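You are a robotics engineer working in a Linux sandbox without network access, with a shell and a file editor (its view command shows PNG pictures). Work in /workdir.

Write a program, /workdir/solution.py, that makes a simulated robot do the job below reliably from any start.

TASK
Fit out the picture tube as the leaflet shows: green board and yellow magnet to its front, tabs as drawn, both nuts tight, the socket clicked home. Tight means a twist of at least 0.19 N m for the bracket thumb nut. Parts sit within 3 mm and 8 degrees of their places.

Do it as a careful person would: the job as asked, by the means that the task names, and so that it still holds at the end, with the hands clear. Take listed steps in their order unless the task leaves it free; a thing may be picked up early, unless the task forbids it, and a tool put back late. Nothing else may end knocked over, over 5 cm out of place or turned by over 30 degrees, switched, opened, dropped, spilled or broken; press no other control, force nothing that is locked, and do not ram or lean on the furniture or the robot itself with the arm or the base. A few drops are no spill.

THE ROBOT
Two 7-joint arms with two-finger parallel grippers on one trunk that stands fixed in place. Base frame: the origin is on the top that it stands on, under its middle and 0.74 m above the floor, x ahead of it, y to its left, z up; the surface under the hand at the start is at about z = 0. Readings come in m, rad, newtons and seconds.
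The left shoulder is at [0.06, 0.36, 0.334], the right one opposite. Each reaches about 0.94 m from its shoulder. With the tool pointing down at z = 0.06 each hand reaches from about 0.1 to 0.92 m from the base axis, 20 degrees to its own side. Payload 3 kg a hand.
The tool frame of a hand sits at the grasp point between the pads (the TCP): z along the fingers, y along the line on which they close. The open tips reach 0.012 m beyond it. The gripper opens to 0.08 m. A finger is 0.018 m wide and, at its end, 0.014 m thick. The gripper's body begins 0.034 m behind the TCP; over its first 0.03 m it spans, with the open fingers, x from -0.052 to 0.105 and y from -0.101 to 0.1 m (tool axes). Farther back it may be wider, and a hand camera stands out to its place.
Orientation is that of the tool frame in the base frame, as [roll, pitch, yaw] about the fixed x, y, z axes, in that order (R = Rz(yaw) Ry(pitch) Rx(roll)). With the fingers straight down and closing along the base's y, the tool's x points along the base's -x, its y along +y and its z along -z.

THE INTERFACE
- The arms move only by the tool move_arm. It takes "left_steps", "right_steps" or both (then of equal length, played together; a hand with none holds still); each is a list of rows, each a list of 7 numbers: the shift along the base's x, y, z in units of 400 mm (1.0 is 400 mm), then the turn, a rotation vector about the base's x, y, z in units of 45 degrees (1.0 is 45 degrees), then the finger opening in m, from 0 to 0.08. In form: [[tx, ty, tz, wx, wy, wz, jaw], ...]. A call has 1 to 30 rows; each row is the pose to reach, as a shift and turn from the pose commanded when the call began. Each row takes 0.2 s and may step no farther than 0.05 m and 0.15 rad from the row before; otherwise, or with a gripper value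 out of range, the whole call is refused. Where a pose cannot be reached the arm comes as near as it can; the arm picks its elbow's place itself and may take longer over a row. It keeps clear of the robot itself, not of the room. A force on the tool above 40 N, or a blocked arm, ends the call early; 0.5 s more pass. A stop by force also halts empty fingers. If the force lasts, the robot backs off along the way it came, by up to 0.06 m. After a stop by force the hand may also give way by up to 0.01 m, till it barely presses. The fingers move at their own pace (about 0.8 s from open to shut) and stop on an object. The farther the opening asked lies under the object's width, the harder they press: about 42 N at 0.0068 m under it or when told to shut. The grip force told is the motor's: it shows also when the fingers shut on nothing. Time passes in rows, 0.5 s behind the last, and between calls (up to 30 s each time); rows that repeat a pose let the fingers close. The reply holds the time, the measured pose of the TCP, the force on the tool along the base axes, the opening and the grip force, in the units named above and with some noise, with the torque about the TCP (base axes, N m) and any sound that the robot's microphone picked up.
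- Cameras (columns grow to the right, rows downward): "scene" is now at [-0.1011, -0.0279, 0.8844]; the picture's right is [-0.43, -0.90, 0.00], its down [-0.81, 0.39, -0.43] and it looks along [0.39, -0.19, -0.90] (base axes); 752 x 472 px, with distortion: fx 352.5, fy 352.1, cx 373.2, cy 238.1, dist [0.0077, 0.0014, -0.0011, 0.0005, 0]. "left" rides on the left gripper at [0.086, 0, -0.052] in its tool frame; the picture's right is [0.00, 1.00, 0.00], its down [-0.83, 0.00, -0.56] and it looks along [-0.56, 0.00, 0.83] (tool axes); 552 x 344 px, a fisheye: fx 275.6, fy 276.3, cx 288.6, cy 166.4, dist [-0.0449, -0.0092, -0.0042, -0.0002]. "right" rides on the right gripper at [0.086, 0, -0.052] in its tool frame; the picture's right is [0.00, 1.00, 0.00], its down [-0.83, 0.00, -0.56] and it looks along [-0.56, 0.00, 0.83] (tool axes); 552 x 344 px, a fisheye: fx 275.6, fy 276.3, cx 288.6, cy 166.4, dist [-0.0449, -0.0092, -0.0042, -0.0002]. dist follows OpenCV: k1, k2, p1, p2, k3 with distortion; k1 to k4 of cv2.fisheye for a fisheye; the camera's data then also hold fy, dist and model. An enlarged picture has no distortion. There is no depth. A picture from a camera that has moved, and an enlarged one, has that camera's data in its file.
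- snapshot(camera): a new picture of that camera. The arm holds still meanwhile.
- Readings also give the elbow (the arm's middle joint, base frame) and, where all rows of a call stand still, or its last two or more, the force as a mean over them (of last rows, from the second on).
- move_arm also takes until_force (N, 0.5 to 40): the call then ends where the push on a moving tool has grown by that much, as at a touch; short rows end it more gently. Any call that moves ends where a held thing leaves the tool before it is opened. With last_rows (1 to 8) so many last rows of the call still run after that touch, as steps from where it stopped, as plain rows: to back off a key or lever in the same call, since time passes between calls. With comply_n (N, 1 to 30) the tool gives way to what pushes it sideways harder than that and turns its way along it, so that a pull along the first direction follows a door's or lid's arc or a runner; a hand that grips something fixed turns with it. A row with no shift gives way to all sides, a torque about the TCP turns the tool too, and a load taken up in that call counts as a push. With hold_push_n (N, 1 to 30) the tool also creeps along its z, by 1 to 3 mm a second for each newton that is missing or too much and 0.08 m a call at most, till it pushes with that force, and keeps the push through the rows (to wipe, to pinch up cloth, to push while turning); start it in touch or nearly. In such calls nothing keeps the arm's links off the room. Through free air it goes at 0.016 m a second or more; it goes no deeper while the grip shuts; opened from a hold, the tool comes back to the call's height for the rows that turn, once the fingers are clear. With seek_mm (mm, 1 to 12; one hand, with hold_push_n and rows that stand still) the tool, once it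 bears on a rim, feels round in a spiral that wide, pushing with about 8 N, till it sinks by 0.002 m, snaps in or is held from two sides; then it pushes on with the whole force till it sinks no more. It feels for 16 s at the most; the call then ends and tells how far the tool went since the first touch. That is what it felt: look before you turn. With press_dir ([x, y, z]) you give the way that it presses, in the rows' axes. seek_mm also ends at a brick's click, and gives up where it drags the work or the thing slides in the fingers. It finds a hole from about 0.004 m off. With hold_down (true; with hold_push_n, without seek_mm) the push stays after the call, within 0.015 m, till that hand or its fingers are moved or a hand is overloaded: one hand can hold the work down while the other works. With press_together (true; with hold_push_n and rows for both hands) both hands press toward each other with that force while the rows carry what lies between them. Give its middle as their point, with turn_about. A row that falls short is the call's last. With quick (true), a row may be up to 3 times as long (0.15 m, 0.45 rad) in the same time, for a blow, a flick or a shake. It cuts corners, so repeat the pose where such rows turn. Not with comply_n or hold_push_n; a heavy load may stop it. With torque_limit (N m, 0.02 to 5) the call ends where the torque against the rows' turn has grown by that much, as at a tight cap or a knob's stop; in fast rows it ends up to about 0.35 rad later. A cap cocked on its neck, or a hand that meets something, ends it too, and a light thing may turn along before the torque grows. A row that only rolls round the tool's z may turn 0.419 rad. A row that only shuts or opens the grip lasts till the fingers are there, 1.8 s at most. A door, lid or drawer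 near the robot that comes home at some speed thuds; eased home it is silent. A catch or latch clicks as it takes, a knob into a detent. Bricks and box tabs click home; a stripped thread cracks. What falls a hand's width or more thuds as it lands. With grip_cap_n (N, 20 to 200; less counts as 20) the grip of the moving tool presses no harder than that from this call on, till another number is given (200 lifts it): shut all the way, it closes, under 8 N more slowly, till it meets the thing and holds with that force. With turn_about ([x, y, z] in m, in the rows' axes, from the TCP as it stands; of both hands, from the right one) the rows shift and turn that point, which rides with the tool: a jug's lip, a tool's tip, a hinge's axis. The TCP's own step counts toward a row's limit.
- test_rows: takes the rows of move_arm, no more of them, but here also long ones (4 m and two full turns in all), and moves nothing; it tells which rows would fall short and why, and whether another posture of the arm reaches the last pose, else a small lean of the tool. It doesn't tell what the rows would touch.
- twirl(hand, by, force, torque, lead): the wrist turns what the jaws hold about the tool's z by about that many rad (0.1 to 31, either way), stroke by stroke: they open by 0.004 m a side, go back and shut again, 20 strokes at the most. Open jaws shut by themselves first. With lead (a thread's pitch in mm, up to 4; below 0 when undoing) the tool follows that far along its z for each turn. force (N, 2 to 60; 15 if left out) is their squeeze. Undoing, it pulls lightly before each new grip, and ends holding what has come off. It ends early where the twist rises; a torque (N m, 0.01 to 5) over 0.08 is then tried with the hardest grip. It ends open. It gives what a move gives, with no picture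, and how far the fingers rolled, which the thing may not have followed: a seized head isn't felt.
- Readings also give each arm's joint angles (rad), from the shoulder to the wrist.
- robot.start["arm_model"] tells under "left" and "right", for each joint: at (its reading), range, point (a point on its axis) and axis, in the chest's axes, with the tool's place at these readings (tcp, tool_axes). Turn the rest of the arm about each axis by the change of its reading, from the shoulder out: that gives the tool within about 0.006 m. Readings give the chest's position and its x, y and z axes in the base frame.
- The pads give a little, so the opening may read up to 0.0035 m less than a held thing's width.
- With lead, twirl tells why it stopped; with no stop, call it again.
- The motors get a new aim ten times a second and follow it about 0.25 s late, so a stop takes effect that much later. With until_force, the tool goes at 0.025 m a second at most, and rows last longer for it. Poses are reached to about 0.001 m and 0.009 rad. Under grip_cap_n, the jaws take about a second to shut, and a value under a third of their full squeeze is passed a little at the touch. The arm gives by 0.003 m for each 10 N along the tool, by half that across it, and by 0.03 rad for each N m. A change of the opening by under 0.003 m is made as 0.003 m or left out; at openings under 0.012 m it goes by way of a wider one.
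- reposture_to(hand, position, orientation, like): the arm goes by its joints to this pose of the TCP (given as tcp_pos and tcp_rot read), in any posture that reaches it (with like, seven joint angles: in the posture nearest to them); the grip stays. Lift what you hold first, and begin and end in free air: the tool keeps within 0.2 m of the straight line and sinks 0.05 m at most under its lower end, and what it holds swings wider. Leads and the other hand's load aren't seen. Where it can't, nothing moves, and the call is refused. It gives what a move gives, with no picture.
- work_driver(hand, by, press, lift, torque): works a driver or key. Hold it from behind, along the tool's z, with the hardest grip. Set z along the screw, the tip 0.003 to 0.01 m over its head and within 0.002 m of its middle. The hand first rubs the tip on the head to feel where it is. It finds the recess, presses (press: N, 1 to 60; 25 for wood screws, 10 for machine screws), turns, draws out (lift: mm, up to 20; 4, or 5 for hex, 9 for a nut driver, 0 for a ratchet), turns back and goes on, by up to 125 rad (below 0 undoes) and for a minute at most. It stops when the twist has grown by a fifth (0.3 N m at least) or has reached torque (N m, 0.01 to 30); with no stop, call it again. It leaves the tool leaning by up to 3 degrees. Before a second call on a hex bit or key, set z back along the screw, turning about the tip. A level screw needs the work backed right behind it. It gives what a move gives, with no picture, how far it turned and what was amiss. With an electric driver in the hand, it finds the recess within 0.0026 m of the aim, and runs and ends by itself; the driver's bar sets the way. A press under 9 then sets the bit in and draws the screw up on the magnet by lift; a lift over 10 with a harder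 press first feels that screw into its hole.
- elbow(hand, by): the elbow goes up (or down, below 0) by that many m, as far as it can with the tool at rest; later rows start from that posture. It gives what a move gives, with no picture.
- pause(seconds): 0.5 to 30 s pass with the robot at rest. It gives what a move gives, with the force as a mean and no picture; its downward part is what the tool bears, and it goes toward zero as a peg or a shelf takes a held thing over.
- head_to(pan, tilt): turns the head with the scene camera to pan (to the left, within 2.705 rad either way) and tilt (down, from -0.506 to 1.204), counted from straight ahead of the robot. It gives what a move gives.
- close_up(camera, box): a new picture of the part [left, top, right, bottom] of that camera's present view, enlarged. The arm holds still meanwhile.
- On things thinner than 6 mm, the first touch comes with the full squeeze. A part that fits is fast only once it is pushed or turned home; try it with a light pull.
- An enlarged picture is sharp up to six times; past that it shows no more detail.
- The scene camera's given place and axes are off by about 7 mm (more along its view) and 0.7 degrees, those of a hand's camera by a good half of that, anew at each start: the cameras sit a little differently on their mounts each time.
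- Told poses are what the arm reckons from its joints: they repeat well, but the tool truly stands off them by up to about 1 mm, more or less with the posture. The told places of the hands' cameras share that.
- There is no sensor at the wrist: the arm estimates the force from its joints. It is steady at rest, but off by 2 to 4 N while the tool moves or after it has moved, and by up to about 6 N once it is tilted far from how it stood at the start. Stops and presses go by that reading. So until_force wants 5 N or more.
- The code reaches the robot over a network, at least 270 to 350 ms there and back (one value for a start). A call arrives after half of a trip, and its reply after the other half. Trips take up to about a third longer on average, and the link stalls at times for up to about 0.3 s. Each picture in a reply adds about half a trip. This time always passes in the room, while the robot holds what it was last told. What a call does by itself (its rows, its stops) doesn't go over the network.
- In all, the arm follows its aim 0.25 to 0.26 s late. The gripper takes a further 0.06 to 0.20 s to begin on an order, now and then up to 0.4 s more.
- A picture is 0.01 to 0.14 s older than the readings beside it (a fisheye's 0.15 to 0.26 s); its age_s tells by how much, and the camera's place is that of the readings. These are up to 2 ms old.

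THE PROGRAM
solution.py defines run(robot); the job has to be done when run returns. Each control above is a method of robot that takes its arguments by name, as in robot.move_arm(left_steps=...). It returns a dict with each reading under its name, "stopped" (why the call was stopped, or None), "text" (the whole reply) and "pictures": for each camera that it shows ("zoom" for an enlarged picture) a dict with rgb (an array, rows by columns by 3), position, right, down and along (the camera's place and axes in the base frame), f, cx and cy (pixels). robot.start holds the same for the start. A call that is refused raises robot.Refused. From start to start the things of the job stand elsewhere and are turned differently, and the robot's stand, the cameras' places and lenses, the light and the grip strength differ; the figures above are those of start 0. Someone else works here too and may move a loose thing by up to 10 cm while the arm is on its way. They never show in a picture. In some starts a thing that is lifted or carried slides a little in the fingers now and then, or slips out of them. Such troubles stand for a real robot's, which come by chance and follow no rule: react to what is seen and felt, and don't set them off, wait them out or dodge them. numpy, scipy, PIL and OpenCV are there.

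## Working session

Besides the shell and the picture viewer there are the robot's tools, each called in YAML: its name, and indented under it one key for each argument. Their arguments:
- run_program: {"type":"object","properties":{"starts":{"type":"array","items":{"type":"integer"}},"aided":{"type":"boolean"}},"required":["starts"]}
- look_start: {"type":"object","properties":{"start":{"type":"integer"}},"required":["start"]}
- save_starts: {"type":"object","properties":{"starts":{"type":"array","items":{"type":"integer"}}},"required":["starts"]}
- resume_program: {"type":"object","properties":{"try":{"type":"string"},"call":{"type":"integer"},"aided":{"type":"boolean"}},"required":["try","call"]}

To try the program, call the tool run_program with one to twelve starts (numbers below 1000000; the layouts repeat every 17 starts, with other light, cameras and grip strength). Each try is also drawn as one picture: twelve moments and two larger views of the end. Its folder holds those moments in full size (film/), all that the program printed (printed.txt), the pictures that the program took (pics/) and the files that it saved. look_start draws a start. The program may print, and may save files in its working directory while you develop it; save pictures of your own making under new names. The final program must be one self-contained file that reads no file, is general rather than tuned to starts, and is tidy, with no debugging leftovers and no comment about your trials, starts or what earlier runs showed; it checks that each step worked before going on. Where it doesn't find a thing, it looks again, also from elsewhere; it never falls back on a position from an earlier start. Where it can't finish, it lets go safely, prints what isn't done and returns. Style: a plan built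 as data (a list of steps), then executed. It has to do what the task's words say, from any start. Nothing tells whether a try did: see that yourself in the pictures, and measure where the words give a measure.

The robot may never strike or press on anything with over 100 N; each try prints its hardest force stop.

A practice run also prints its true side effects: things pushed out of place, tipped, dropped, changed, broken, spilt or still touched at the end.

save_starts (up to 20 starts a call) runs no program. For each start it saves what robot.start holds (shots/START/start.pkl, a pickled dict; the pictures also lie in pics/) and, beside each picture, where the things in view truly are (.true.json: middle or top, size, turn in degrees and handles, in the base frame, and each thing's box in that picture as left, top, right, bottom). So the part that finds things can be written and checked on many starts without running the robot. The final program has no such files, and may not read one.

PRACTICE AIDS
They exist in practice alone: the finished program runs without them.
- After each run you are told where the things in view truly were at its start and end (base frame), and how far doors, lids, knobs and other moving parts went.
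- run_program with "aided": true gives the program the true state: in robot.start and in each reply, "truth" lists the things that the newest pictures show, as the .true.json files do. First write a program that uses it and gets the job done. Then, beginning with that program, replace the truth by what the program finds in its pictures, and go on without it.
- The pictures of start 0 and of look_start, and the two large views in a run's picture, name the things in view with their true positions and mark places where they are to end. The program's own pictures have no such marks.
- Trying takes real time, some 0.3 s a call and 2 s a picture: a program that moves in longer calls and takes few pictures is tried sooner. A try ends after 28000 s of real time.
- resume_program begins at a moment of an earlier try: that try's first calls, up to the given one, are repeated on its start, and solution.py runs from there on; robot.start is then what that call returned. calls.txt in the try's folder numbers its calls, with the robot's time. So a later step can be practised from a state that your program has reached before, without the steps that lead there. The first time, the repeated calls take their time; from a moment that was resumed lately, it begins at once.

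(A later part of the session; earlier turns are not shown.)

```bash
cd /workdir; wc -l src/*; cat dev/mk.sh; cat src/a_head.py src/b_kin.py
```

```text
   74 src/a_head.py
  267 src/b_kin.py
  161 src/c_arm.py
  144 src/d_parts.py
  184 src/e_view.py
  144 src/f_scene.py
  212 src/g_plan.py
   30 src/h_eye.py
  476 src/i_job.py
   41 src/y_plan.py
 1733 total
#!/bin/bash
# mk.sh extra files... -> solution.py
cd /workdir; cat src/[a-y]_*.py "$@" > solution.py; python3 -c "import ast;ast.parse(open('/workdir/solution.py').read())"
"""Fit out the picture tube as its leaflet shows, working with the right arm and its hand camera.

Lengths are in metres and angles in radians, in the robot's base frame. The job is the list PLAN at the end.
"""
from dataclasses import dataclass, replace
from itertools import chain, islice

import cv2
import numpy as np
from scipy import ndimage
from scipy.spatial.transform import Rotation

MM = 0.001
DEG = np.pi / 180
UP, STILL = np.array([0.0, 0.0, 1.0]), np.zeros(3)


class Failed(Exception):
    """A step did not work."""


class NoWay(Failed):
    """The arm has no free way to a pose."""


class Bumped(Failed):
    """The arm met something."""


def wrap(angle, period=2 * np.pi):
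    return (angle + period / 2) % period - period / 2


def heading(azimuth):
    return np.array([np.cos(azimuth), np.sin(azimuth), 0.0])


def azimuth_of(vector):
    return np.arctan2(vector[1], vector[0])


def pose(position=(0, 0, 0), turn=(0, 0, 0)):
    """A 4x4 pose from a position and a rotation vector."""
    T = np.eye(4)
    T[:3, :3] = Rotation.from_rotvec(turn).as_matrix()
    T[:3, 3] = position
    return T


def level(position, azimuth=0.0):
    return pose(position, (0, 0, azimuth))


def shifted(T, shift):
    return pose(shift) @ T


def apply(T, points):
    return points @ T[:3, :3].T + T[:3, 3]


def turn_between(A, B):
    """The rotation vector, in base axes, that takes the axes of A to those of B."""
    return Rotation.from_matrix(B[:3, :3] @ A[:3, :3].T).as_rotvec()


def tool_pose(position, azimuth, lean=0.0):
    """Fingers down with the camera toward `azimuth`; `lean` tips the wrist away from the camera."""
    T = pose(position)
    T[:3, 0] = heading(azimuth) * np.cos(lean) + UP * np.sin(lean)
    T[:3, 2] = heading(azimuth) * np.sin(lean) - UP * np.cos(lean)
    T[:3, 1] = np.cross(T[:3, 2], T[:3, 0])
    return T


# ---------------------------------------------------------------- the arm's shape

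UPPER_ARM, FOREARM, ELBOW_OFFSET, WRIST_OFFSET, WRIST_TO_TCP = 0.316, 0.384, 0.0825, 0.088, 0.207
LINKS = [(0, 0, 0), (0, 0, -1), (0, UPPER_ARM, 1), (ELBOW_OFFSET, 0, 1), (-ELBOW_OFFSET, FOREARM, -1),
         (0, 0, 1), (WRIST_OFFSET, 0, 1)]                   # offset, length and twist in quarter turns
BALLS = np.array([                                          # link, centre in that link's frame, radius
    (0, 0, 0, -.16, .058), (0, 0, -.01, -.11, .06), (0, 0, -.04, -.06, .058), (0, 0, -.03, 0, .056),
    (0, 0, -.075, 0, .056), (1, 0, 0, .03, .056), (1, 0, 0, .075, .056), (1, 0, -.06, .04, .058),
    (1, 0, -.11, .01, .06), (1, 0, -.16, 0, .058), (2, 0, 0, -.1, .06), (2, .02, .02, -.055, .055),
    (2, .0825, .02, 0, .055), (2, .0825, .058, 0, .054), (3, 0, 0, .02, .055), (3, 0, 0, .058, .054),
    (3, -.06, .055, .02, .055), (3, -.0825, .1, 0, .06), (4, 0, 0, -.23, .06), (4, 0, .03, -.18, .05),
    (4, 0, .07, -.13, .035), (4, 0, .085, -.08, .035), (4, 0, .08, 0, .052), (4, 0, .03, 0, .052),
    (5, 0, 0, .005, .05), (5, .045, 0, 0, .048), (5, .088, .035, 0, .047), (5, .088, -.01, 0, .047),
    (6, 0, 0, .075, .046)])
BALL_LINK, BALL_RADIUS = BALLS[:, 0].astype(int), BALLS[:, 4]
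PALM = 0.034                                                # from the TCP back to the gripper's body
SELF_GAP = 0.022                                            # what the arm itself keeps from the robot's body
PAD_MIDDLE = 0.003                                          # from the TCP on to the middle of the pads


def box_points(xs, ys, zs, step):
    """Points on the surface of a box."""
    axes = [np.linspace(a, b, max(2, int(np.ceil(abs(b - a) / step)) + 1)) for a, b in (xs, ys, zs)]
    grid = np.stack(np.meshgrid(*axes, indexing="ij"), -1)
    outer = np.ones(grid.shape[:3], bool)
    outer[1:-1, 1:-1, 1:-1] = False
    return grid[outer]


HAND_BOXES = np.array([[(-.032, .032), (-.102, .102), (-.058, -PALM)], [(-.032, .032), (-.102, .102), (-.115, -.08)],
                       [(-.052, -.036), (-.016, .016), (-.11, -.044)], [(.074, .108), (-.015, .015), (-.08, -.044)],
                       [(.035, .085), (-.007, .007), (-.12, -.085)]])
HAND_BODY = np.vstack([box_points(*box, step) for box, step in zip(HAND_BOXES, (.0125, .035, .016, .016, .02))])
HAND_BALLS = np.array([(x, y * side, z, radius) for side in (1, -1) for x, y, z, radius in       # as the robot reckons it
                       [(-.019, .011, -.044, .037), (.007, .083, -.049, .027), (0, .071, -.1, .039), (.093, .009, -.057, .018)]])
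FINGER = np.vstack([box_points((-.009, .009), (0, .014), (-.006, .011), .009),
                    box_points((-.0105, .0105), (.008, .027), (-.03, -.02), .011)])


def hand_points(jaw, load=None):
    """Points on the hand, and on what it holds, in the tool frame."""
    finger = FINGER + (0, jaw / 2, 0)
    return np.vstack([HAND_BODY, finger, finger * (1, -1, 1)] + ([] if load is None else [load]))


class Kinematics:
    """Joint readings to poses and back, for one arm."""

    def __init__(self, start, hand):
        model = start["arm_model"][hand]
        side = 1 if hand == "right" else -1
        self.shoulder = np.array(model["point"][0]) + start["chest position"]
        self.low, self.high = np.array(model["range"]).T
        self.sign = np.array([side, 1, side, -1, side, -1, side])
        self.zero = np.array([0, 0, 0, 0, 0, np.pi, 0])
        self.mount, self.flange = pose(self.shoulder), level((0, 0, WRIST_TO_TCP), np.pi)
        self.joints = [pose((offset, 0, 0), (twist * np.pi / 2, 0, 0)) for offset, _, twist in LINKS]

    def frames(self, joints):
        """The seven link frames and the tool frame, for each row of joint readings."""
        angles = np.atleast_2d(joints) * self.sign + self.zero
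        T, out = self.mount, []
        for (_, length, _), joint, angle in zip(LINKS, self.joints, angles.T):
            spin = np.tile(np.eye(4), (len(angle), 1, 1))
            spin[:, 0, 0] = spin[:, 1, 1] = np.cos(angle)
            spin[:, 1, 0], spin[:, 0, 1], spin[:, 2, 3] = np.sin(angle), -np.sin(angle), length
            T = T @ joint @ spin
            out.append(T)
        return np.stack(out + [T @ self.flange], 1)

    def tool(self, joints):
        return self.frames(joints)[0, 7]

    def margin(self, joints):
        return np.minimum(joints - self.low, self.high - joints).min(-1)

    def postures(self, T):
        """Postures within the joints' ranges that put the tool at T: closest together where the range runs out."""
        def dot(a, b):
            return (a * b).sum(-1)

        def mix(angle, a, b):
            return np.cos(angle)[:, None] * a + np.sin(angle)[:, None] * b

        upper, fore = np.hypot(UPPER_ARM, ELBOW_OFFSET), np.hypot(FOREARM, ELBOW_OFFSET)
        bends = np.arctan2(ELBOW_OFFSET, UPPER_ARM), np.arctan2(ELBOW_OFFSET, FOREARM)
        t7 = np.arange(self.low[6], self.high[6], 0.008) * self.sign[6]
        x6, y6 = mix(t7, -T[:3, 0], T[:3, 1]), -T[:3, 2]
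        reach = T[:3, 3] + WRIST_TO_TCP * y6 - WRIST_OFFSET * x6 - self.shoulder
        d = np.sqrt(dot(reach, reach))
        out = []
        with np.errstate(invalid="ignore"):
            t4 = np.arccos((upper ** 2 + fore ** 2 - d ** 2) / (2 * upper * fore)) - np.pi - sum(bends)
            cone = np.arccos((fore ** 2 + d ** 2 - upper ** 2) / (2 * fore * d)) + bends[1]
            a, b = dot(x6, reach) / d, dot(y6, reach) / d
            for branch in (1, -1):
                t6 = (np.arctan2(a, b) + branch * np.arccos(np.cos(cone) / np.hypot(a, b)) + 1) % (2 * np.pi) - 1
                z5, x5 = mix(t6, y6, x6), mix(t6, x6, -y6)
                x4 = dot(reach, z5)[:, None] * z5 - reach
                x4 /= np.sqrt(dot(x4, x4))[:, None]
                t5 = np.arctan2(-dot(x4, np.cross(z5, x5)), dot(x4, x5))
                x3, z3 = mix(t4, x4, -z5), mix(t4, z5, x4)
                for flip in (1, -1):
                    t1, t2 = np.arctan2(flip * z3[:, 1], flip * z3[:, 0]), flip * np.arccos(z3[:, 2])
                    ahead = np.c_[np.cos(t1), np.sin(t1), 0 * t1]
                    t3 = np.arctan2(dot(x3, np.cross(UP, ahead)), dot(x3, mix(t2, ahead, -UP)))
                    out.append((np.c_[t1, t2, t3, t4, t5, t6, t7] - self.zero) * self.sign)
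            out = np.vstack(out)
            out = out[self.margin(out) > 0.01]
        way = np.cumsum(abs(np.diff(out, axis=0, prepend=9)).max(1) / np.clip(self.margin(out), 0.03, 0.2))
        return out[np.diff(way.astype(int), prepend=-1) > 0]


# ---------------------------------------------------------------- the room

def past_corner(a, b):
    """The distance from a corner's solid, given those from its two faces; below 0 inside."""
    return np.where((a > 0) & (b > 0), np.hypot(a, b), np.maximum(a, b))


class Pillar:
    """An upright cylinder that stands on the bench."""

    def __init__(self, centre, radius, top):
        self.centre, self.radius, self.top = np.array(centre[:2], float), radius, top

    def distance(self, p):
        aside = np.hypot(p[..., 0] - self.centre[0], p[..., 1] - self.centre[1]) - self.radius
        return past_corner(aside, p[..., 2] - self.top)


class Block:
    """A level box that stands on the bench."""

    def __init__(self, centre, azimuth, half, top):
        self.centre, self.half, self.top = np.array(centre[:2], float), half, top
        self.cos, self.sin, self.radius = np.cos(azimuth), np.sin(azimuth), np.hypot(*half)

    def distance(self, p):
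        dx, dy, z = p[..., 0] - self.centre[0], p[..., 1] - self.centre[1], p[..., 2]
        x, y = dx * self.cos + dy * self.sin, dy * self.cos - dx * self.sin
        return past_corner(past_corner(abs(x) - self.half[0], abs(y) - self.half[1]), z - self.top)


def nearest(obstacles, points, radii=0.0, within=0.06):
    """For each row of points, the least gap to the obstacles, up to `within`."""
    gap = np.full(len(points), within)
    flat, reach = points.reshape(-1, 3), within + np.max(radii)
    low, high = flat.min(0) - reach, flat.max(0) + reach
    for o in obstacles:
        if o.top > low[2] and np.all(o.centre + o.radius > low[:2]) and np.all(o.centre - o.radius < high[:2]):
            gap = np.minimum(gap, (o.distance(points) - radii).min(1))
    return gap


class Space:
    """Gaps between the right arm and the room or the robot, and paths that keep them."""

    def __init__(self, kin):
        self.kin, self.random = kin, np.random.default_rng(1)
        foot = kin.shoulder[:2]
        self.body = [Pillar(foot + .005, .065, .14), Pillar(foot - (.065, 0), .066, .14),
                     Block(foot * (1, -1) + (.1, 0), 0, (.35, .12), 1.1),
                     Pillar((0, 0), .032, .02), Block((-.04, 0), 0, (.076, .01), .088), Pillar((-.02, 0), .03, 1.1)]
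        self.room = []

    def hand_gaps(self, tools, hand):
        """For each tool pose, the hand's least gaps to the room and to the robot's fixed body, and its height."""
        points, balls = (p @ tools[:, :3, :3].transpose(0, 2, 1) + tools[:, None, :3, 3] for p in (hand, HAND_BALLS[:, :3]))
        room = np.minimum(nearest(self.room, points), points[:, :len(HAND_BODY), 2].min(1) + .003)
        own = np.minimum(nearest(self.body, points) + .008, nearest(self.body, balls, HAND_BALLS[:, 3]))
        return room, own, points[..., 2].min(1)

    def arm_gaps(self, joints):
        """For each posture, the links' least gaps to the room and to the robot."""
        F = self.kin.frames(joints)
        balls = (F[:, BALL_LINK, :3, :3] @ BALLS[:, 1:4, None])[..., 0] + F[:, BALL_LINK][..., :3, 3]
        moving, outer, inner = BALL_LINK >= 2, BALL_LINK >= 4, BALL_LINK <= 1
        room = np.minimum(nearest(self.room, balls[:, moving], BALL_RADIUS[moving]),
                          (balls[:, moving, 2] - BALL_RADIUS[moving]).min(1))
        apart = np.linalg.norm(balls[:, outer, None] - balls[:, None, inner], axis=-1)
        own = np.minimum(nearest(self.body, balls[:, moving], BALL_RADIUS[moving]),
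                         (apart - BALL_RADIUS[outer, None] - BALL_RADIUS[inner]).min((1, 2)))
        near = inner | (BALL_LINK == 4)
        local = (balls[:, near] - F[:, 7, None, :3, 3]) @ F[:, 7, :3, :3]
        outside = np.maximum(HAND_BOXES[:, :, 0] - local[:, :, None], local[:, :, None] - HAND_BOXES[:, :, 1])
        apart = np.linalg.norm(np.maximum(outside, 0), axis=-1).min(2) - BALL_RADIUS[near]
        return room, np.minimum(own, apart.min(1))

    def gaps(self, joints, hand):
        """Least gaps to the room and to the robot, and the height of the hand's lowest point."""
        room, own, height = self.hand_gaps(self.kin.frames(joints)[:, 7], hand)
        return (*np.minimum((room, own), self.arm_gaps(joints)), height)

    def path(self, start, goal, hand):
        """Postures from start to goal with free straight joint moves between them, or None."""
        ends = np.array(self.gaps([start, goal], hand)).min(1)
        floor = np.array([0, SELF_GAP, 0])
        need = np.minimum((.018, .033, .045), ends - 0.2 * abs(ends - floor) - 0.5 * MM)
        lean = min(np.cos(55 * DEG), -self.kin.frames([start, goal])[:, 7, 2, 2].max() - 0.02)

        def free(a, b):
            q = np.linspace(a, b, int(abs(b - a).max() / 0.035) + 2)[1:]
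            for some in (q[::-5], q):
                if (-self.kin.frames(some)[:, 7, 2, 2]).min() < lean:
                    return False
                if np.any(np.array(self.gaps(some, hand)).min(1) < need):
                    return False
            return True

        if free(start, goal):
            return [start, goal]
        trees = [[(start, None)], [(goal, None)]]
        for k in range(900):
            aim = self.sample(start, goal, k)
            reached = []
            for tree in (trees[k % 2], trees[1 - k % 2]):
                node = min(tree, key=lambda n: joint_distance(n[0], aim))
                for _ in range(8):
                    span = abs(aim - node[0]).max()
                    q = node[0] + (aim - node[0]) * min(1, 0.4 / max(span, 1e-9))
                    if span < 1e-9 or not free(node[0], q):
                        break
                    node = (q, node)
                    tree.append(node)
                reached.append(node)
                if len(reached) == 1:
                    aim = node[0]
            if abs(reached[0][0] - reached[1][0]).max() < 1e-9:
                halves = [unroll(n) for n in (reached if k % 2 == 0 else reached[::-1])]
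                return self.shorten(halves[0][::-1] + halves[1][1:], free)
        return None

    def sample(self, start, goal, k):
        """A posture to grow the search toward: mostly one with the tool down, above the way."""
        a, b = self.kin.tool(start), self.kin.tool(goal)
        t = self.random.choice([0, 1, self.random.random()])
        between, spread = start + t * (goal - start), min(0.2, 0.04 + k * 0.002)
        if k % 4 < 3:
            place = a[:3, 3] + t * (b[:3, 3] - a[:3, 3]) + self.random.normal(0, spread, 3) * (1, 1, 0)
            place[2] += self.random.uniform(0, 0.25)
            T = self.kin.tool(between) if k % 4 else tool_pose(place, self.random.uniform(-np.pi, np.pi))
            q = self.kin.postures(pose(place, self.random.normal(0, 0.2, 3)) @ pose(-T[:3, 3]) @ T)
            q = q[self.kin.margin(q) > 0.04]
            if len(q):
                return q[np.argmin(joint_distance(q, between) + self.random.uniform(0, 8 * spread, len(q)))]
        return np.clip(between + self.random.normal(0, 4 * spread, 7), self.kin.low + 0.04, self.kin.high - 0.04)

    def shorten(self, path, free):
        for _ in range(2):
            short, i = [path[0]], 0
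            while i < len(path) - 1:
                i = next(j for j in range(len(path) - 1, i, -1) if j == i + 1 or free(path[i], path[j]))
                short.append(path[i])
            path = [q for a, b in zip(short, short[1:]) for q in np.linspace(a, b, 4, endpoint=False)] + short[-1:]
            path.reverse()
        return short[::-1]


def joint_distance(a, b):
    return np.linalg.norm((a - b) * (1, 1, 1, 1, .7, .7, .35), axis=-1)


def unroll(node):
    return [] if node is None else [node[0]] + unroll(node[1])
```

```bash
cd /workdir; cat src/c_arm.py src/d_parts.py
```

```text
# ---------------------------------------------------------------- driving the arm

SPRING = np.array([.1, .1, .3]) * MM                        # how far the upright hand is bent aside by each newton


def steps_of(rows):
    """Rows of (shift, turn, opening), in the robot's units."""
    return [[*map(float, np.r_[np.array(shift) / 0.4, np.array(turn) / (np.pi / 4), jaw])] for shift, turn, jaw in rows]


class Arm:
    """The right arm: its last readings, straight moves, and free moves by its joints."""

    def __init__(self, robot):
        self.robot = robot
        self.kin = Kinematics(robot.start, "right")
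        self.space = Space(self.kin)
        self.jaw, self.load = 0.08, None
        self.note(robot.start)

    def note(self, reply):
        self.T = pose(reply["right_tcp_pos"], Rotation.from_euler("xyz", reply["right_tcp_rot"]).as_rotvec())
        self.joints = np.array(reply["right_joint angles"])
        self.width, self.squeeze = reply["right_width"], reply["right_gripper_force"]
        self.force = np.array(reply.get("right_mean force", reply["right_contact_force"]))
        self.stopped = reply["stopped"]
        return reply

    def play(self, rows, **options):
        """Run rows of (shift, turn, opening), given from the present pose."""
        self.jaw = rows[-1][2]
        return self.note(self.robot.move_arm(right_steps=steps_of(rows), **options))

    def allows(self, T, jaw):
        """Whether the robot lets the hand come to the pose T; it is asked only where that is close to its body."""
        if self.space.hand_gaps(T[None], hand_points(jaw))[1][0] > SELF_GAP + .008:
            return True
        rows = [((T - self.T)[:3, 3], turn_between(self.T, T), jaw)]
        return "no clear posture" not in self.robot.test_rows(right_steps=steps_of(rows))["text"]

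    def glide(self, goal, step=0.03, **options):
        """Move the tool in a straight line to the pose `goal`."""
        shift, turn = goal[:3, 3] - self.T[:3, 3], turn_between(self.T, goal)
        n = int(np.clip(np.ceil(max(np.linalg.norm(shift) / step, np.linalg.norm(turn) / 0.12)), 1, 30))
        return self.play([(shift * t, turn * t, self.jaw) for t in np.arange(1, n + 1) / n], **options)

    def lower(self, goal, step=.003, **options):
        """Move the tool straight down to the pose `goal`, making good any offset sideways in the first row."""
        shift, turn = goal[:3, 3] - self.T[:3, 3], turn_between(self.T, goal)
        n = int(np.clip(np.ceil(abs(shift[2]) / step), 1, 30))
        return self.play([(shift * (1, 1, t), turn, self.jaw) for t in np.arange(1, n + 1) / n], **options)

    def nudge(self, shift, **options):
        return self.glide(shifted(self.T, shift), **options)

    def set_jaw(self, opening, **options):
        return self.play([(STILL, STILL, opening)] * 2, **options)

    def yield_for(self, opening):
        """Set the fingers, and tell the shift that would undo the change in the push from the side."""
        before = self.force
        self.play([(STILL, STILL, opening)] * 3)
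        return (self.force - before) * SPRING * (1, 1, 0)

    def shut(self, opening):
        """Shut the fingers on a part; where a soft one halts them at another opening, they take it anew."""
        self.set_jaw(opening)
        for _ in range(4):
            if self.stopped:
                self.set_jaw(min(0.08, self.width + .008))
                self.set_jaw(opening)

    def hop(self, joints, splits=2):
        """One move by the joints; where it is refused, it is tried in halves."""
        T = self.kin.tool(joints)
        try:
            self.note(self.robot.reposture_to(hand="right", position=T[:3, 3].tolist(), like=joints.tolist(),
                                              orientation=Rotation.from_matrix(T[:3, :3]).as_euler("xyz").tolist()))
        except self.robot.Refused:
            if not splits:
                raise
            self.hop((self.joints + joints) / 2, splits - 1)
            if not self.stopped:
                self.hop(joints, splits - 1)

    def hops(self, a, b):
        """Cut a straight joint move into hops on which the tool keeps near a straight line."""
        way = self.kin.frames(np.linspace(a, b, 9))[:, 7, :3, 3]
        bow = np.linalg.norm(way - np.linspace(way[0], way[-1], 9), axis=1).max()
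        if bow < 0.08 and min(way[0, 2], way[-1, 2]) - way[:, 2].min() < 0.02 and abs(b - a)[:6].max() < 1.7:
            return [b]
        return self.hops(a, (a + b) / 2) + self.hops((a + b) / 2, b)

    def travel(self, goal):
        """Go to the posture `goal` through free air; after a touch, go back and give that way up."""
        for _ in range(5):
            path = self.space.path(self.joints, goal, hand_points(max(self.jaw, self.width), self.load))
            if path is None:
                break
            try:
                for q in [q for a, b in zip(path, path[1:]) for q in self.hops(a, b)]:
                    before = self.joints
                    self.hop(q)
                    if self.stopped:
                        why = self.stopped
                        self.hop(before)
                        raise Bumped(why)
                    if abs(self.joints - q).max() > 0.3:
                        break
                else:
                    return
            except self.robot.Refused:
                continue
        raise NoWay("no free way for the arm")

    def ratings(self, poses, hand, least=0.0):
        """For each of `poses`, its postures and their scores; nothing if the hand alone scores under `least`.

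        A score is the least room that is left to the joints' ends, the robot and the things around.
        """
        room, own, _ = self.space.hand_gaps(np.array(poses), hand)
        own = np.interp(own.min() - SELF_GAP, (-.06, -.004, .002, .022), (-0.62, 0, 0.025, 0.25))     # doubtful near 0
        limit, layers = min(0.2, (room.min() - .001) * 25, own), []
        for T in poses:
            q = self.kin.postures(T) if limit > least else []
            if not len(q):
                return []
            room, own = self.space.arm_gaps(q)
            score = np.min([(room - .006) * 7, (own - SELF_GAP) * 11, self.kin.margin(q)], 0)
            layers.append((q, np.minimum(score, limit)))
        return layers

    def course(self, poses, hand, near=None, keep=3):
        """The easiest postures at the first of `poses` from which the others follow smoothly: [(score, joints)]."""
        layers = self.ratings(poses, hand)
        if not layers:
            return []
        q, score = layers[-1]
        for before, here in layers[-2::-1]:
            close = abs(before[:, None] - q[None]).max(-1) < 0.5
            q, score = before, np.minimum(here, np.where(close, score, -1).max(1))
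        q, score = q[score > 0], score[score > 0]
        score = score + 0.1 * self.kin.margin(q)
        if near is not None:
            score = score - 0.012 * joint_distance(q, near)
        found = []
        for k in np.argsort(-score):
            if len(found) < keep and all(joint_distance(q[k], other) > 1 for _, other in found):
                found.append((score[k], q[k]))
        return found

    def reach(self, poses):
        """Go to the first of `poses`, in a posture from which the others can follow."""
        for _, joints in self.course(poses, hand_points(max(self.jaw, self.width)), self.joints):
            try:
                return self.travel(joints)
            except NoWay:
                continue
        raise NoWay("the arm can't get there")


# ---------------------------------------------------------------- the things

def circle(radius, height, facing=0, centre=(0, 0)):
    """Edge points round a level circle, each as (place, direction, way it faces): up, out (1) or in (-1)."""
    angles = np.linspace(0, 2 * np.pi, max(6, int(2 * np.pi * radius / (1.5 * MM))), endpoint=False)
    out = np.c_[np.cos(angles), np.sin(angles), 0 * angles]
    return np.stack([out * radius + (*centre, height), np.cross(UP, out), facing * out + (0 if facing else UP)], 1)


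def oblong(back, front, half, height, facing=0, step=MM, sides=4):
    """Edge points round a level oblong; with three sides, the back is left out."""
    corners, edges = np.array([(back, -half, height), (front, -half, height), (front, half, height), (back, half, height)]), []
    for a, b in zip(corners[:sides], np.roll(corners, -1, 0)):
        length = np.linalg.norm(b - a)
        along = (b - a) / length
        edges += [(a + along * s, along, np.cross(along, UP) if facing else UP)
                  for s in np.arange(step, length - step / 2, step)]
    return np.array(edges)


def ring(radius, height, lip=.0116):
    """The edges of a ring whose bore is chamfered to fit the tube's neck."""
    return [circle(radius, height), circle(lip, height), circle(.0105, height - MM),
            circle(radius, 0, 1), circle(.0105, MM, -1)]


# Colours are ranges of log(red / green) and log(blue / green), counted from those of the bench.
BENCH = ((-.09, .085), (-.075, .055))
GREY = ((.07, .28), (0, .27))
BEIGE = ((.12, .27), (-.03, .11))
BRASS = ((.07, .46), (-.8, .26))
RUST = ((.45, 1.1), (-.35, .08))
BROWN = ((.22, 1.3), (-.9, .18))
SCARLET = ((.45, 2.5), (-.2, .35))
AZURE = ((-.8, .15), (.35, 1.3))


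@dataclass(frozen=True)
class Nose:
    """A tab, board or magnet that stands out along a part's x; `tint` is the way its colour differs from the bench."""
    reach: float
    half: float
    bottom: float
    top: float
    tint: tuple


@dataclass(frozen=True, eq=False)
class Part:
    """A part's frame sits in the middle of its underside, with x along its nose or length."""
    name: str
    radius: float                   # half the width at which it is gripped
    height: float
    rims: list                      # its edges, without those of the nose
    face: float                     # a radius at which its top shows its colour
    colour: tuple
    nose: Nose = None
    foot: float = 0.0               # radius at the underside, where that is wider
    grip_height: float = 0.0        # least height of the pads' middle over the underside
    symmetry: int = 0               # how many turns look alike; 0 where any does
    lies_at: tuple = (0.0,)         # heights at which its underside may lie
    free: float = np.pi             # how far the closing line may turn from square to the nose
    squeeze: float = 0.0            # the opening to ask for when gripping it

    def opening(self):
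        return 2 * self.radius + .016

    def edges(self):
        n = self.nose
        return np.vstack(self.rims + [oblong(self.radius, n.reach, n.half, z, z < n.top, sides=3)
                                      for z in ((n.top, n.bottom) if n else ())])

    def outline(self):
        """Points on the part, in its own frame."""
        if self is BRACKET:
            return box_points((-.078, .078), (-.019, .019), (0, self.height), .02)
        rim = np.array([heading(a) for a in np.arange(12) * np.pi / 6])
        points = [rim * max(self.radius, self.foot), rim * self.radius + UP * self.height]
        if self.nose:
            n = self.nose
            points.append(box_points((self.radius, n.reach), (-n.half, n.half), (0, n.top), 1))
        return np.vstack(points)

    def obstacles(self, T):
        top = T[2, 3] + self.height
        if self is BRACKET:
            return [Block(T[:3, 3], azimuth_of(T[:3, 0]), (.078, .019), top)]
        found = [Pillar(T[:3, 3], max(self.radius, self.foot), top)]
        if self.nose:
            middle = apply(T, np.array([self.nose.reach / 2, 0, 0]))
            found.append(Block(middle, azimuth_of(T[:3, 0]), (self.nose.reach / 2, self.nose.half), top))
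        return found


REST_TOP, REST_HALF = .014, (.045, .022)                    # the wooden rest under the bracket
CUSHION = Part("rubber cushion ring", .021, .008, ring(.0208, .008, .01185), .0165, RUST, squeeze=.039)
YOKE = Part("deflection yoke", .023, .032, [circle(.0231, .032), circle(.0106, .032)], .017, GREY,
            Nose(.028, .012, .015, .029, (-1, -1)), foot=.027, grip_height=.027, symmetry=1, free=38 * DEG)
BRACKET = Part("yoke bracket", .019, .005,
               [oblong(-.078, .078, .019, .005, step=2.5 * MM), oblong(-.078, .078, .019, 0, 1, step=5 * MM),
                circle(.01125, .005), circle(.004, .005, 0, (-.066, 0)), circle(.004, .005, 0, (.066, 0))],
               .015, GREY, grip_height=.005, symmetry=2, lies_at=(REST_TOP, 0.0), free=DEG)
NUT = Part("bracket thumb nut", .013, .014, [circle(.01255, .014), circle(.01255, 0, 1)] + 4 * [circle(.00345, .014)],
           .008, BRASS, grip_height=.012)
RED = Part("red centring ring", .017, .008, ring(.017, .008), .0143, SCARLET,
           Nose(.031, .005, .0005, .0075, (1, 0)), symmetry=1, free=44 * DEG)
BLUE = replace(RED, name="blue centring ring", colour=AZURE, nose=replace(RED.nose, tint=(0, 1)))
MAGNET = Part("focus magnet", .0225, .014, ring(.0224, .0135, .01155) + [circle(.0219, .014)], .017, GREY)
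TRAP = Part("ion trap", .0145, .010, ring(.0143, .010), .013, BRASS,
            Nose(.0251, .0079, .0005, .0095, (.3, -1)), symmetry=1, free=26 * DEG)
SOCKET = Part("neck socket", .013, .018, [circle(.01105, .018), circle(.0129, .0165), circle(.0129, 0, 1)]
              + [circle(r, .018, 0, heading(k * np.pi / 4)[:2] * .0075) for k in range(8) for r in (.0008, .0016)],
              .0045, BROWN, grip_height=.016, symmetry=8)

# The tube's frame sits on the bench under the neck, with x to its front.
STAND = np.vstack([oblong(-.058, .058, .080, .008, step=3 * MM), oblong(-.058, .058, .080, 0, 1, step=6 * MM)])
STAND_FACE = oblong(-.053, .053, .072, .008, step=.01)[:, 0]
ANODE = box_points((.034, .040), (-.004, .004), (.045, .045), .003)                 # the red spot on its front
CAP = np.vstack([circle(.00985, 0), circle(.00885, 0)])
PINS = np.array([heading(k * np.pi / 4) * .00525 for k in (0, 2, 3, 4, 5, 6, 7)])
NECK_RADIUS, CAP_TOP, PIN_TOP = .010, .164, .172
POST_SPAN, POST_TOP, STUD_TOP = .066, .108, .130
THREAD_START = .120                 # where the underside of a nut comes to rest before it is turned
HOVER = .06                         # how far over a part the hand comes and goes


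def tube_obstacles(T):
    """The bare tube on its stand."""
    turn, centre = azimuth_of(T[:3, 0]), T[:3, 3]
    found = [Block(centre, turn, (.058, .080), .008), Block(centre, turn, (.044, .057), .038),
             Block(centre, turn, (.034, .044), .055), Pillar(centre, .022, .068),
             Pillar(centre, NECK_RADIUS, CAP_TOP), Pillar(centre, .006, PIN_TOP)]
    for side in (-1, 1):
        post = apply(T, np.array([0, side * POST_SPAN, 0]))
        found += [Pillar(post, .0055, POST_TOP), Pillar(post, .003, STUD_TOP)]
    return found


@dataclass(eq=False)
class Thing:
    """A part and where it was last seen."""
    part: Part
    T: np.ndarray
```

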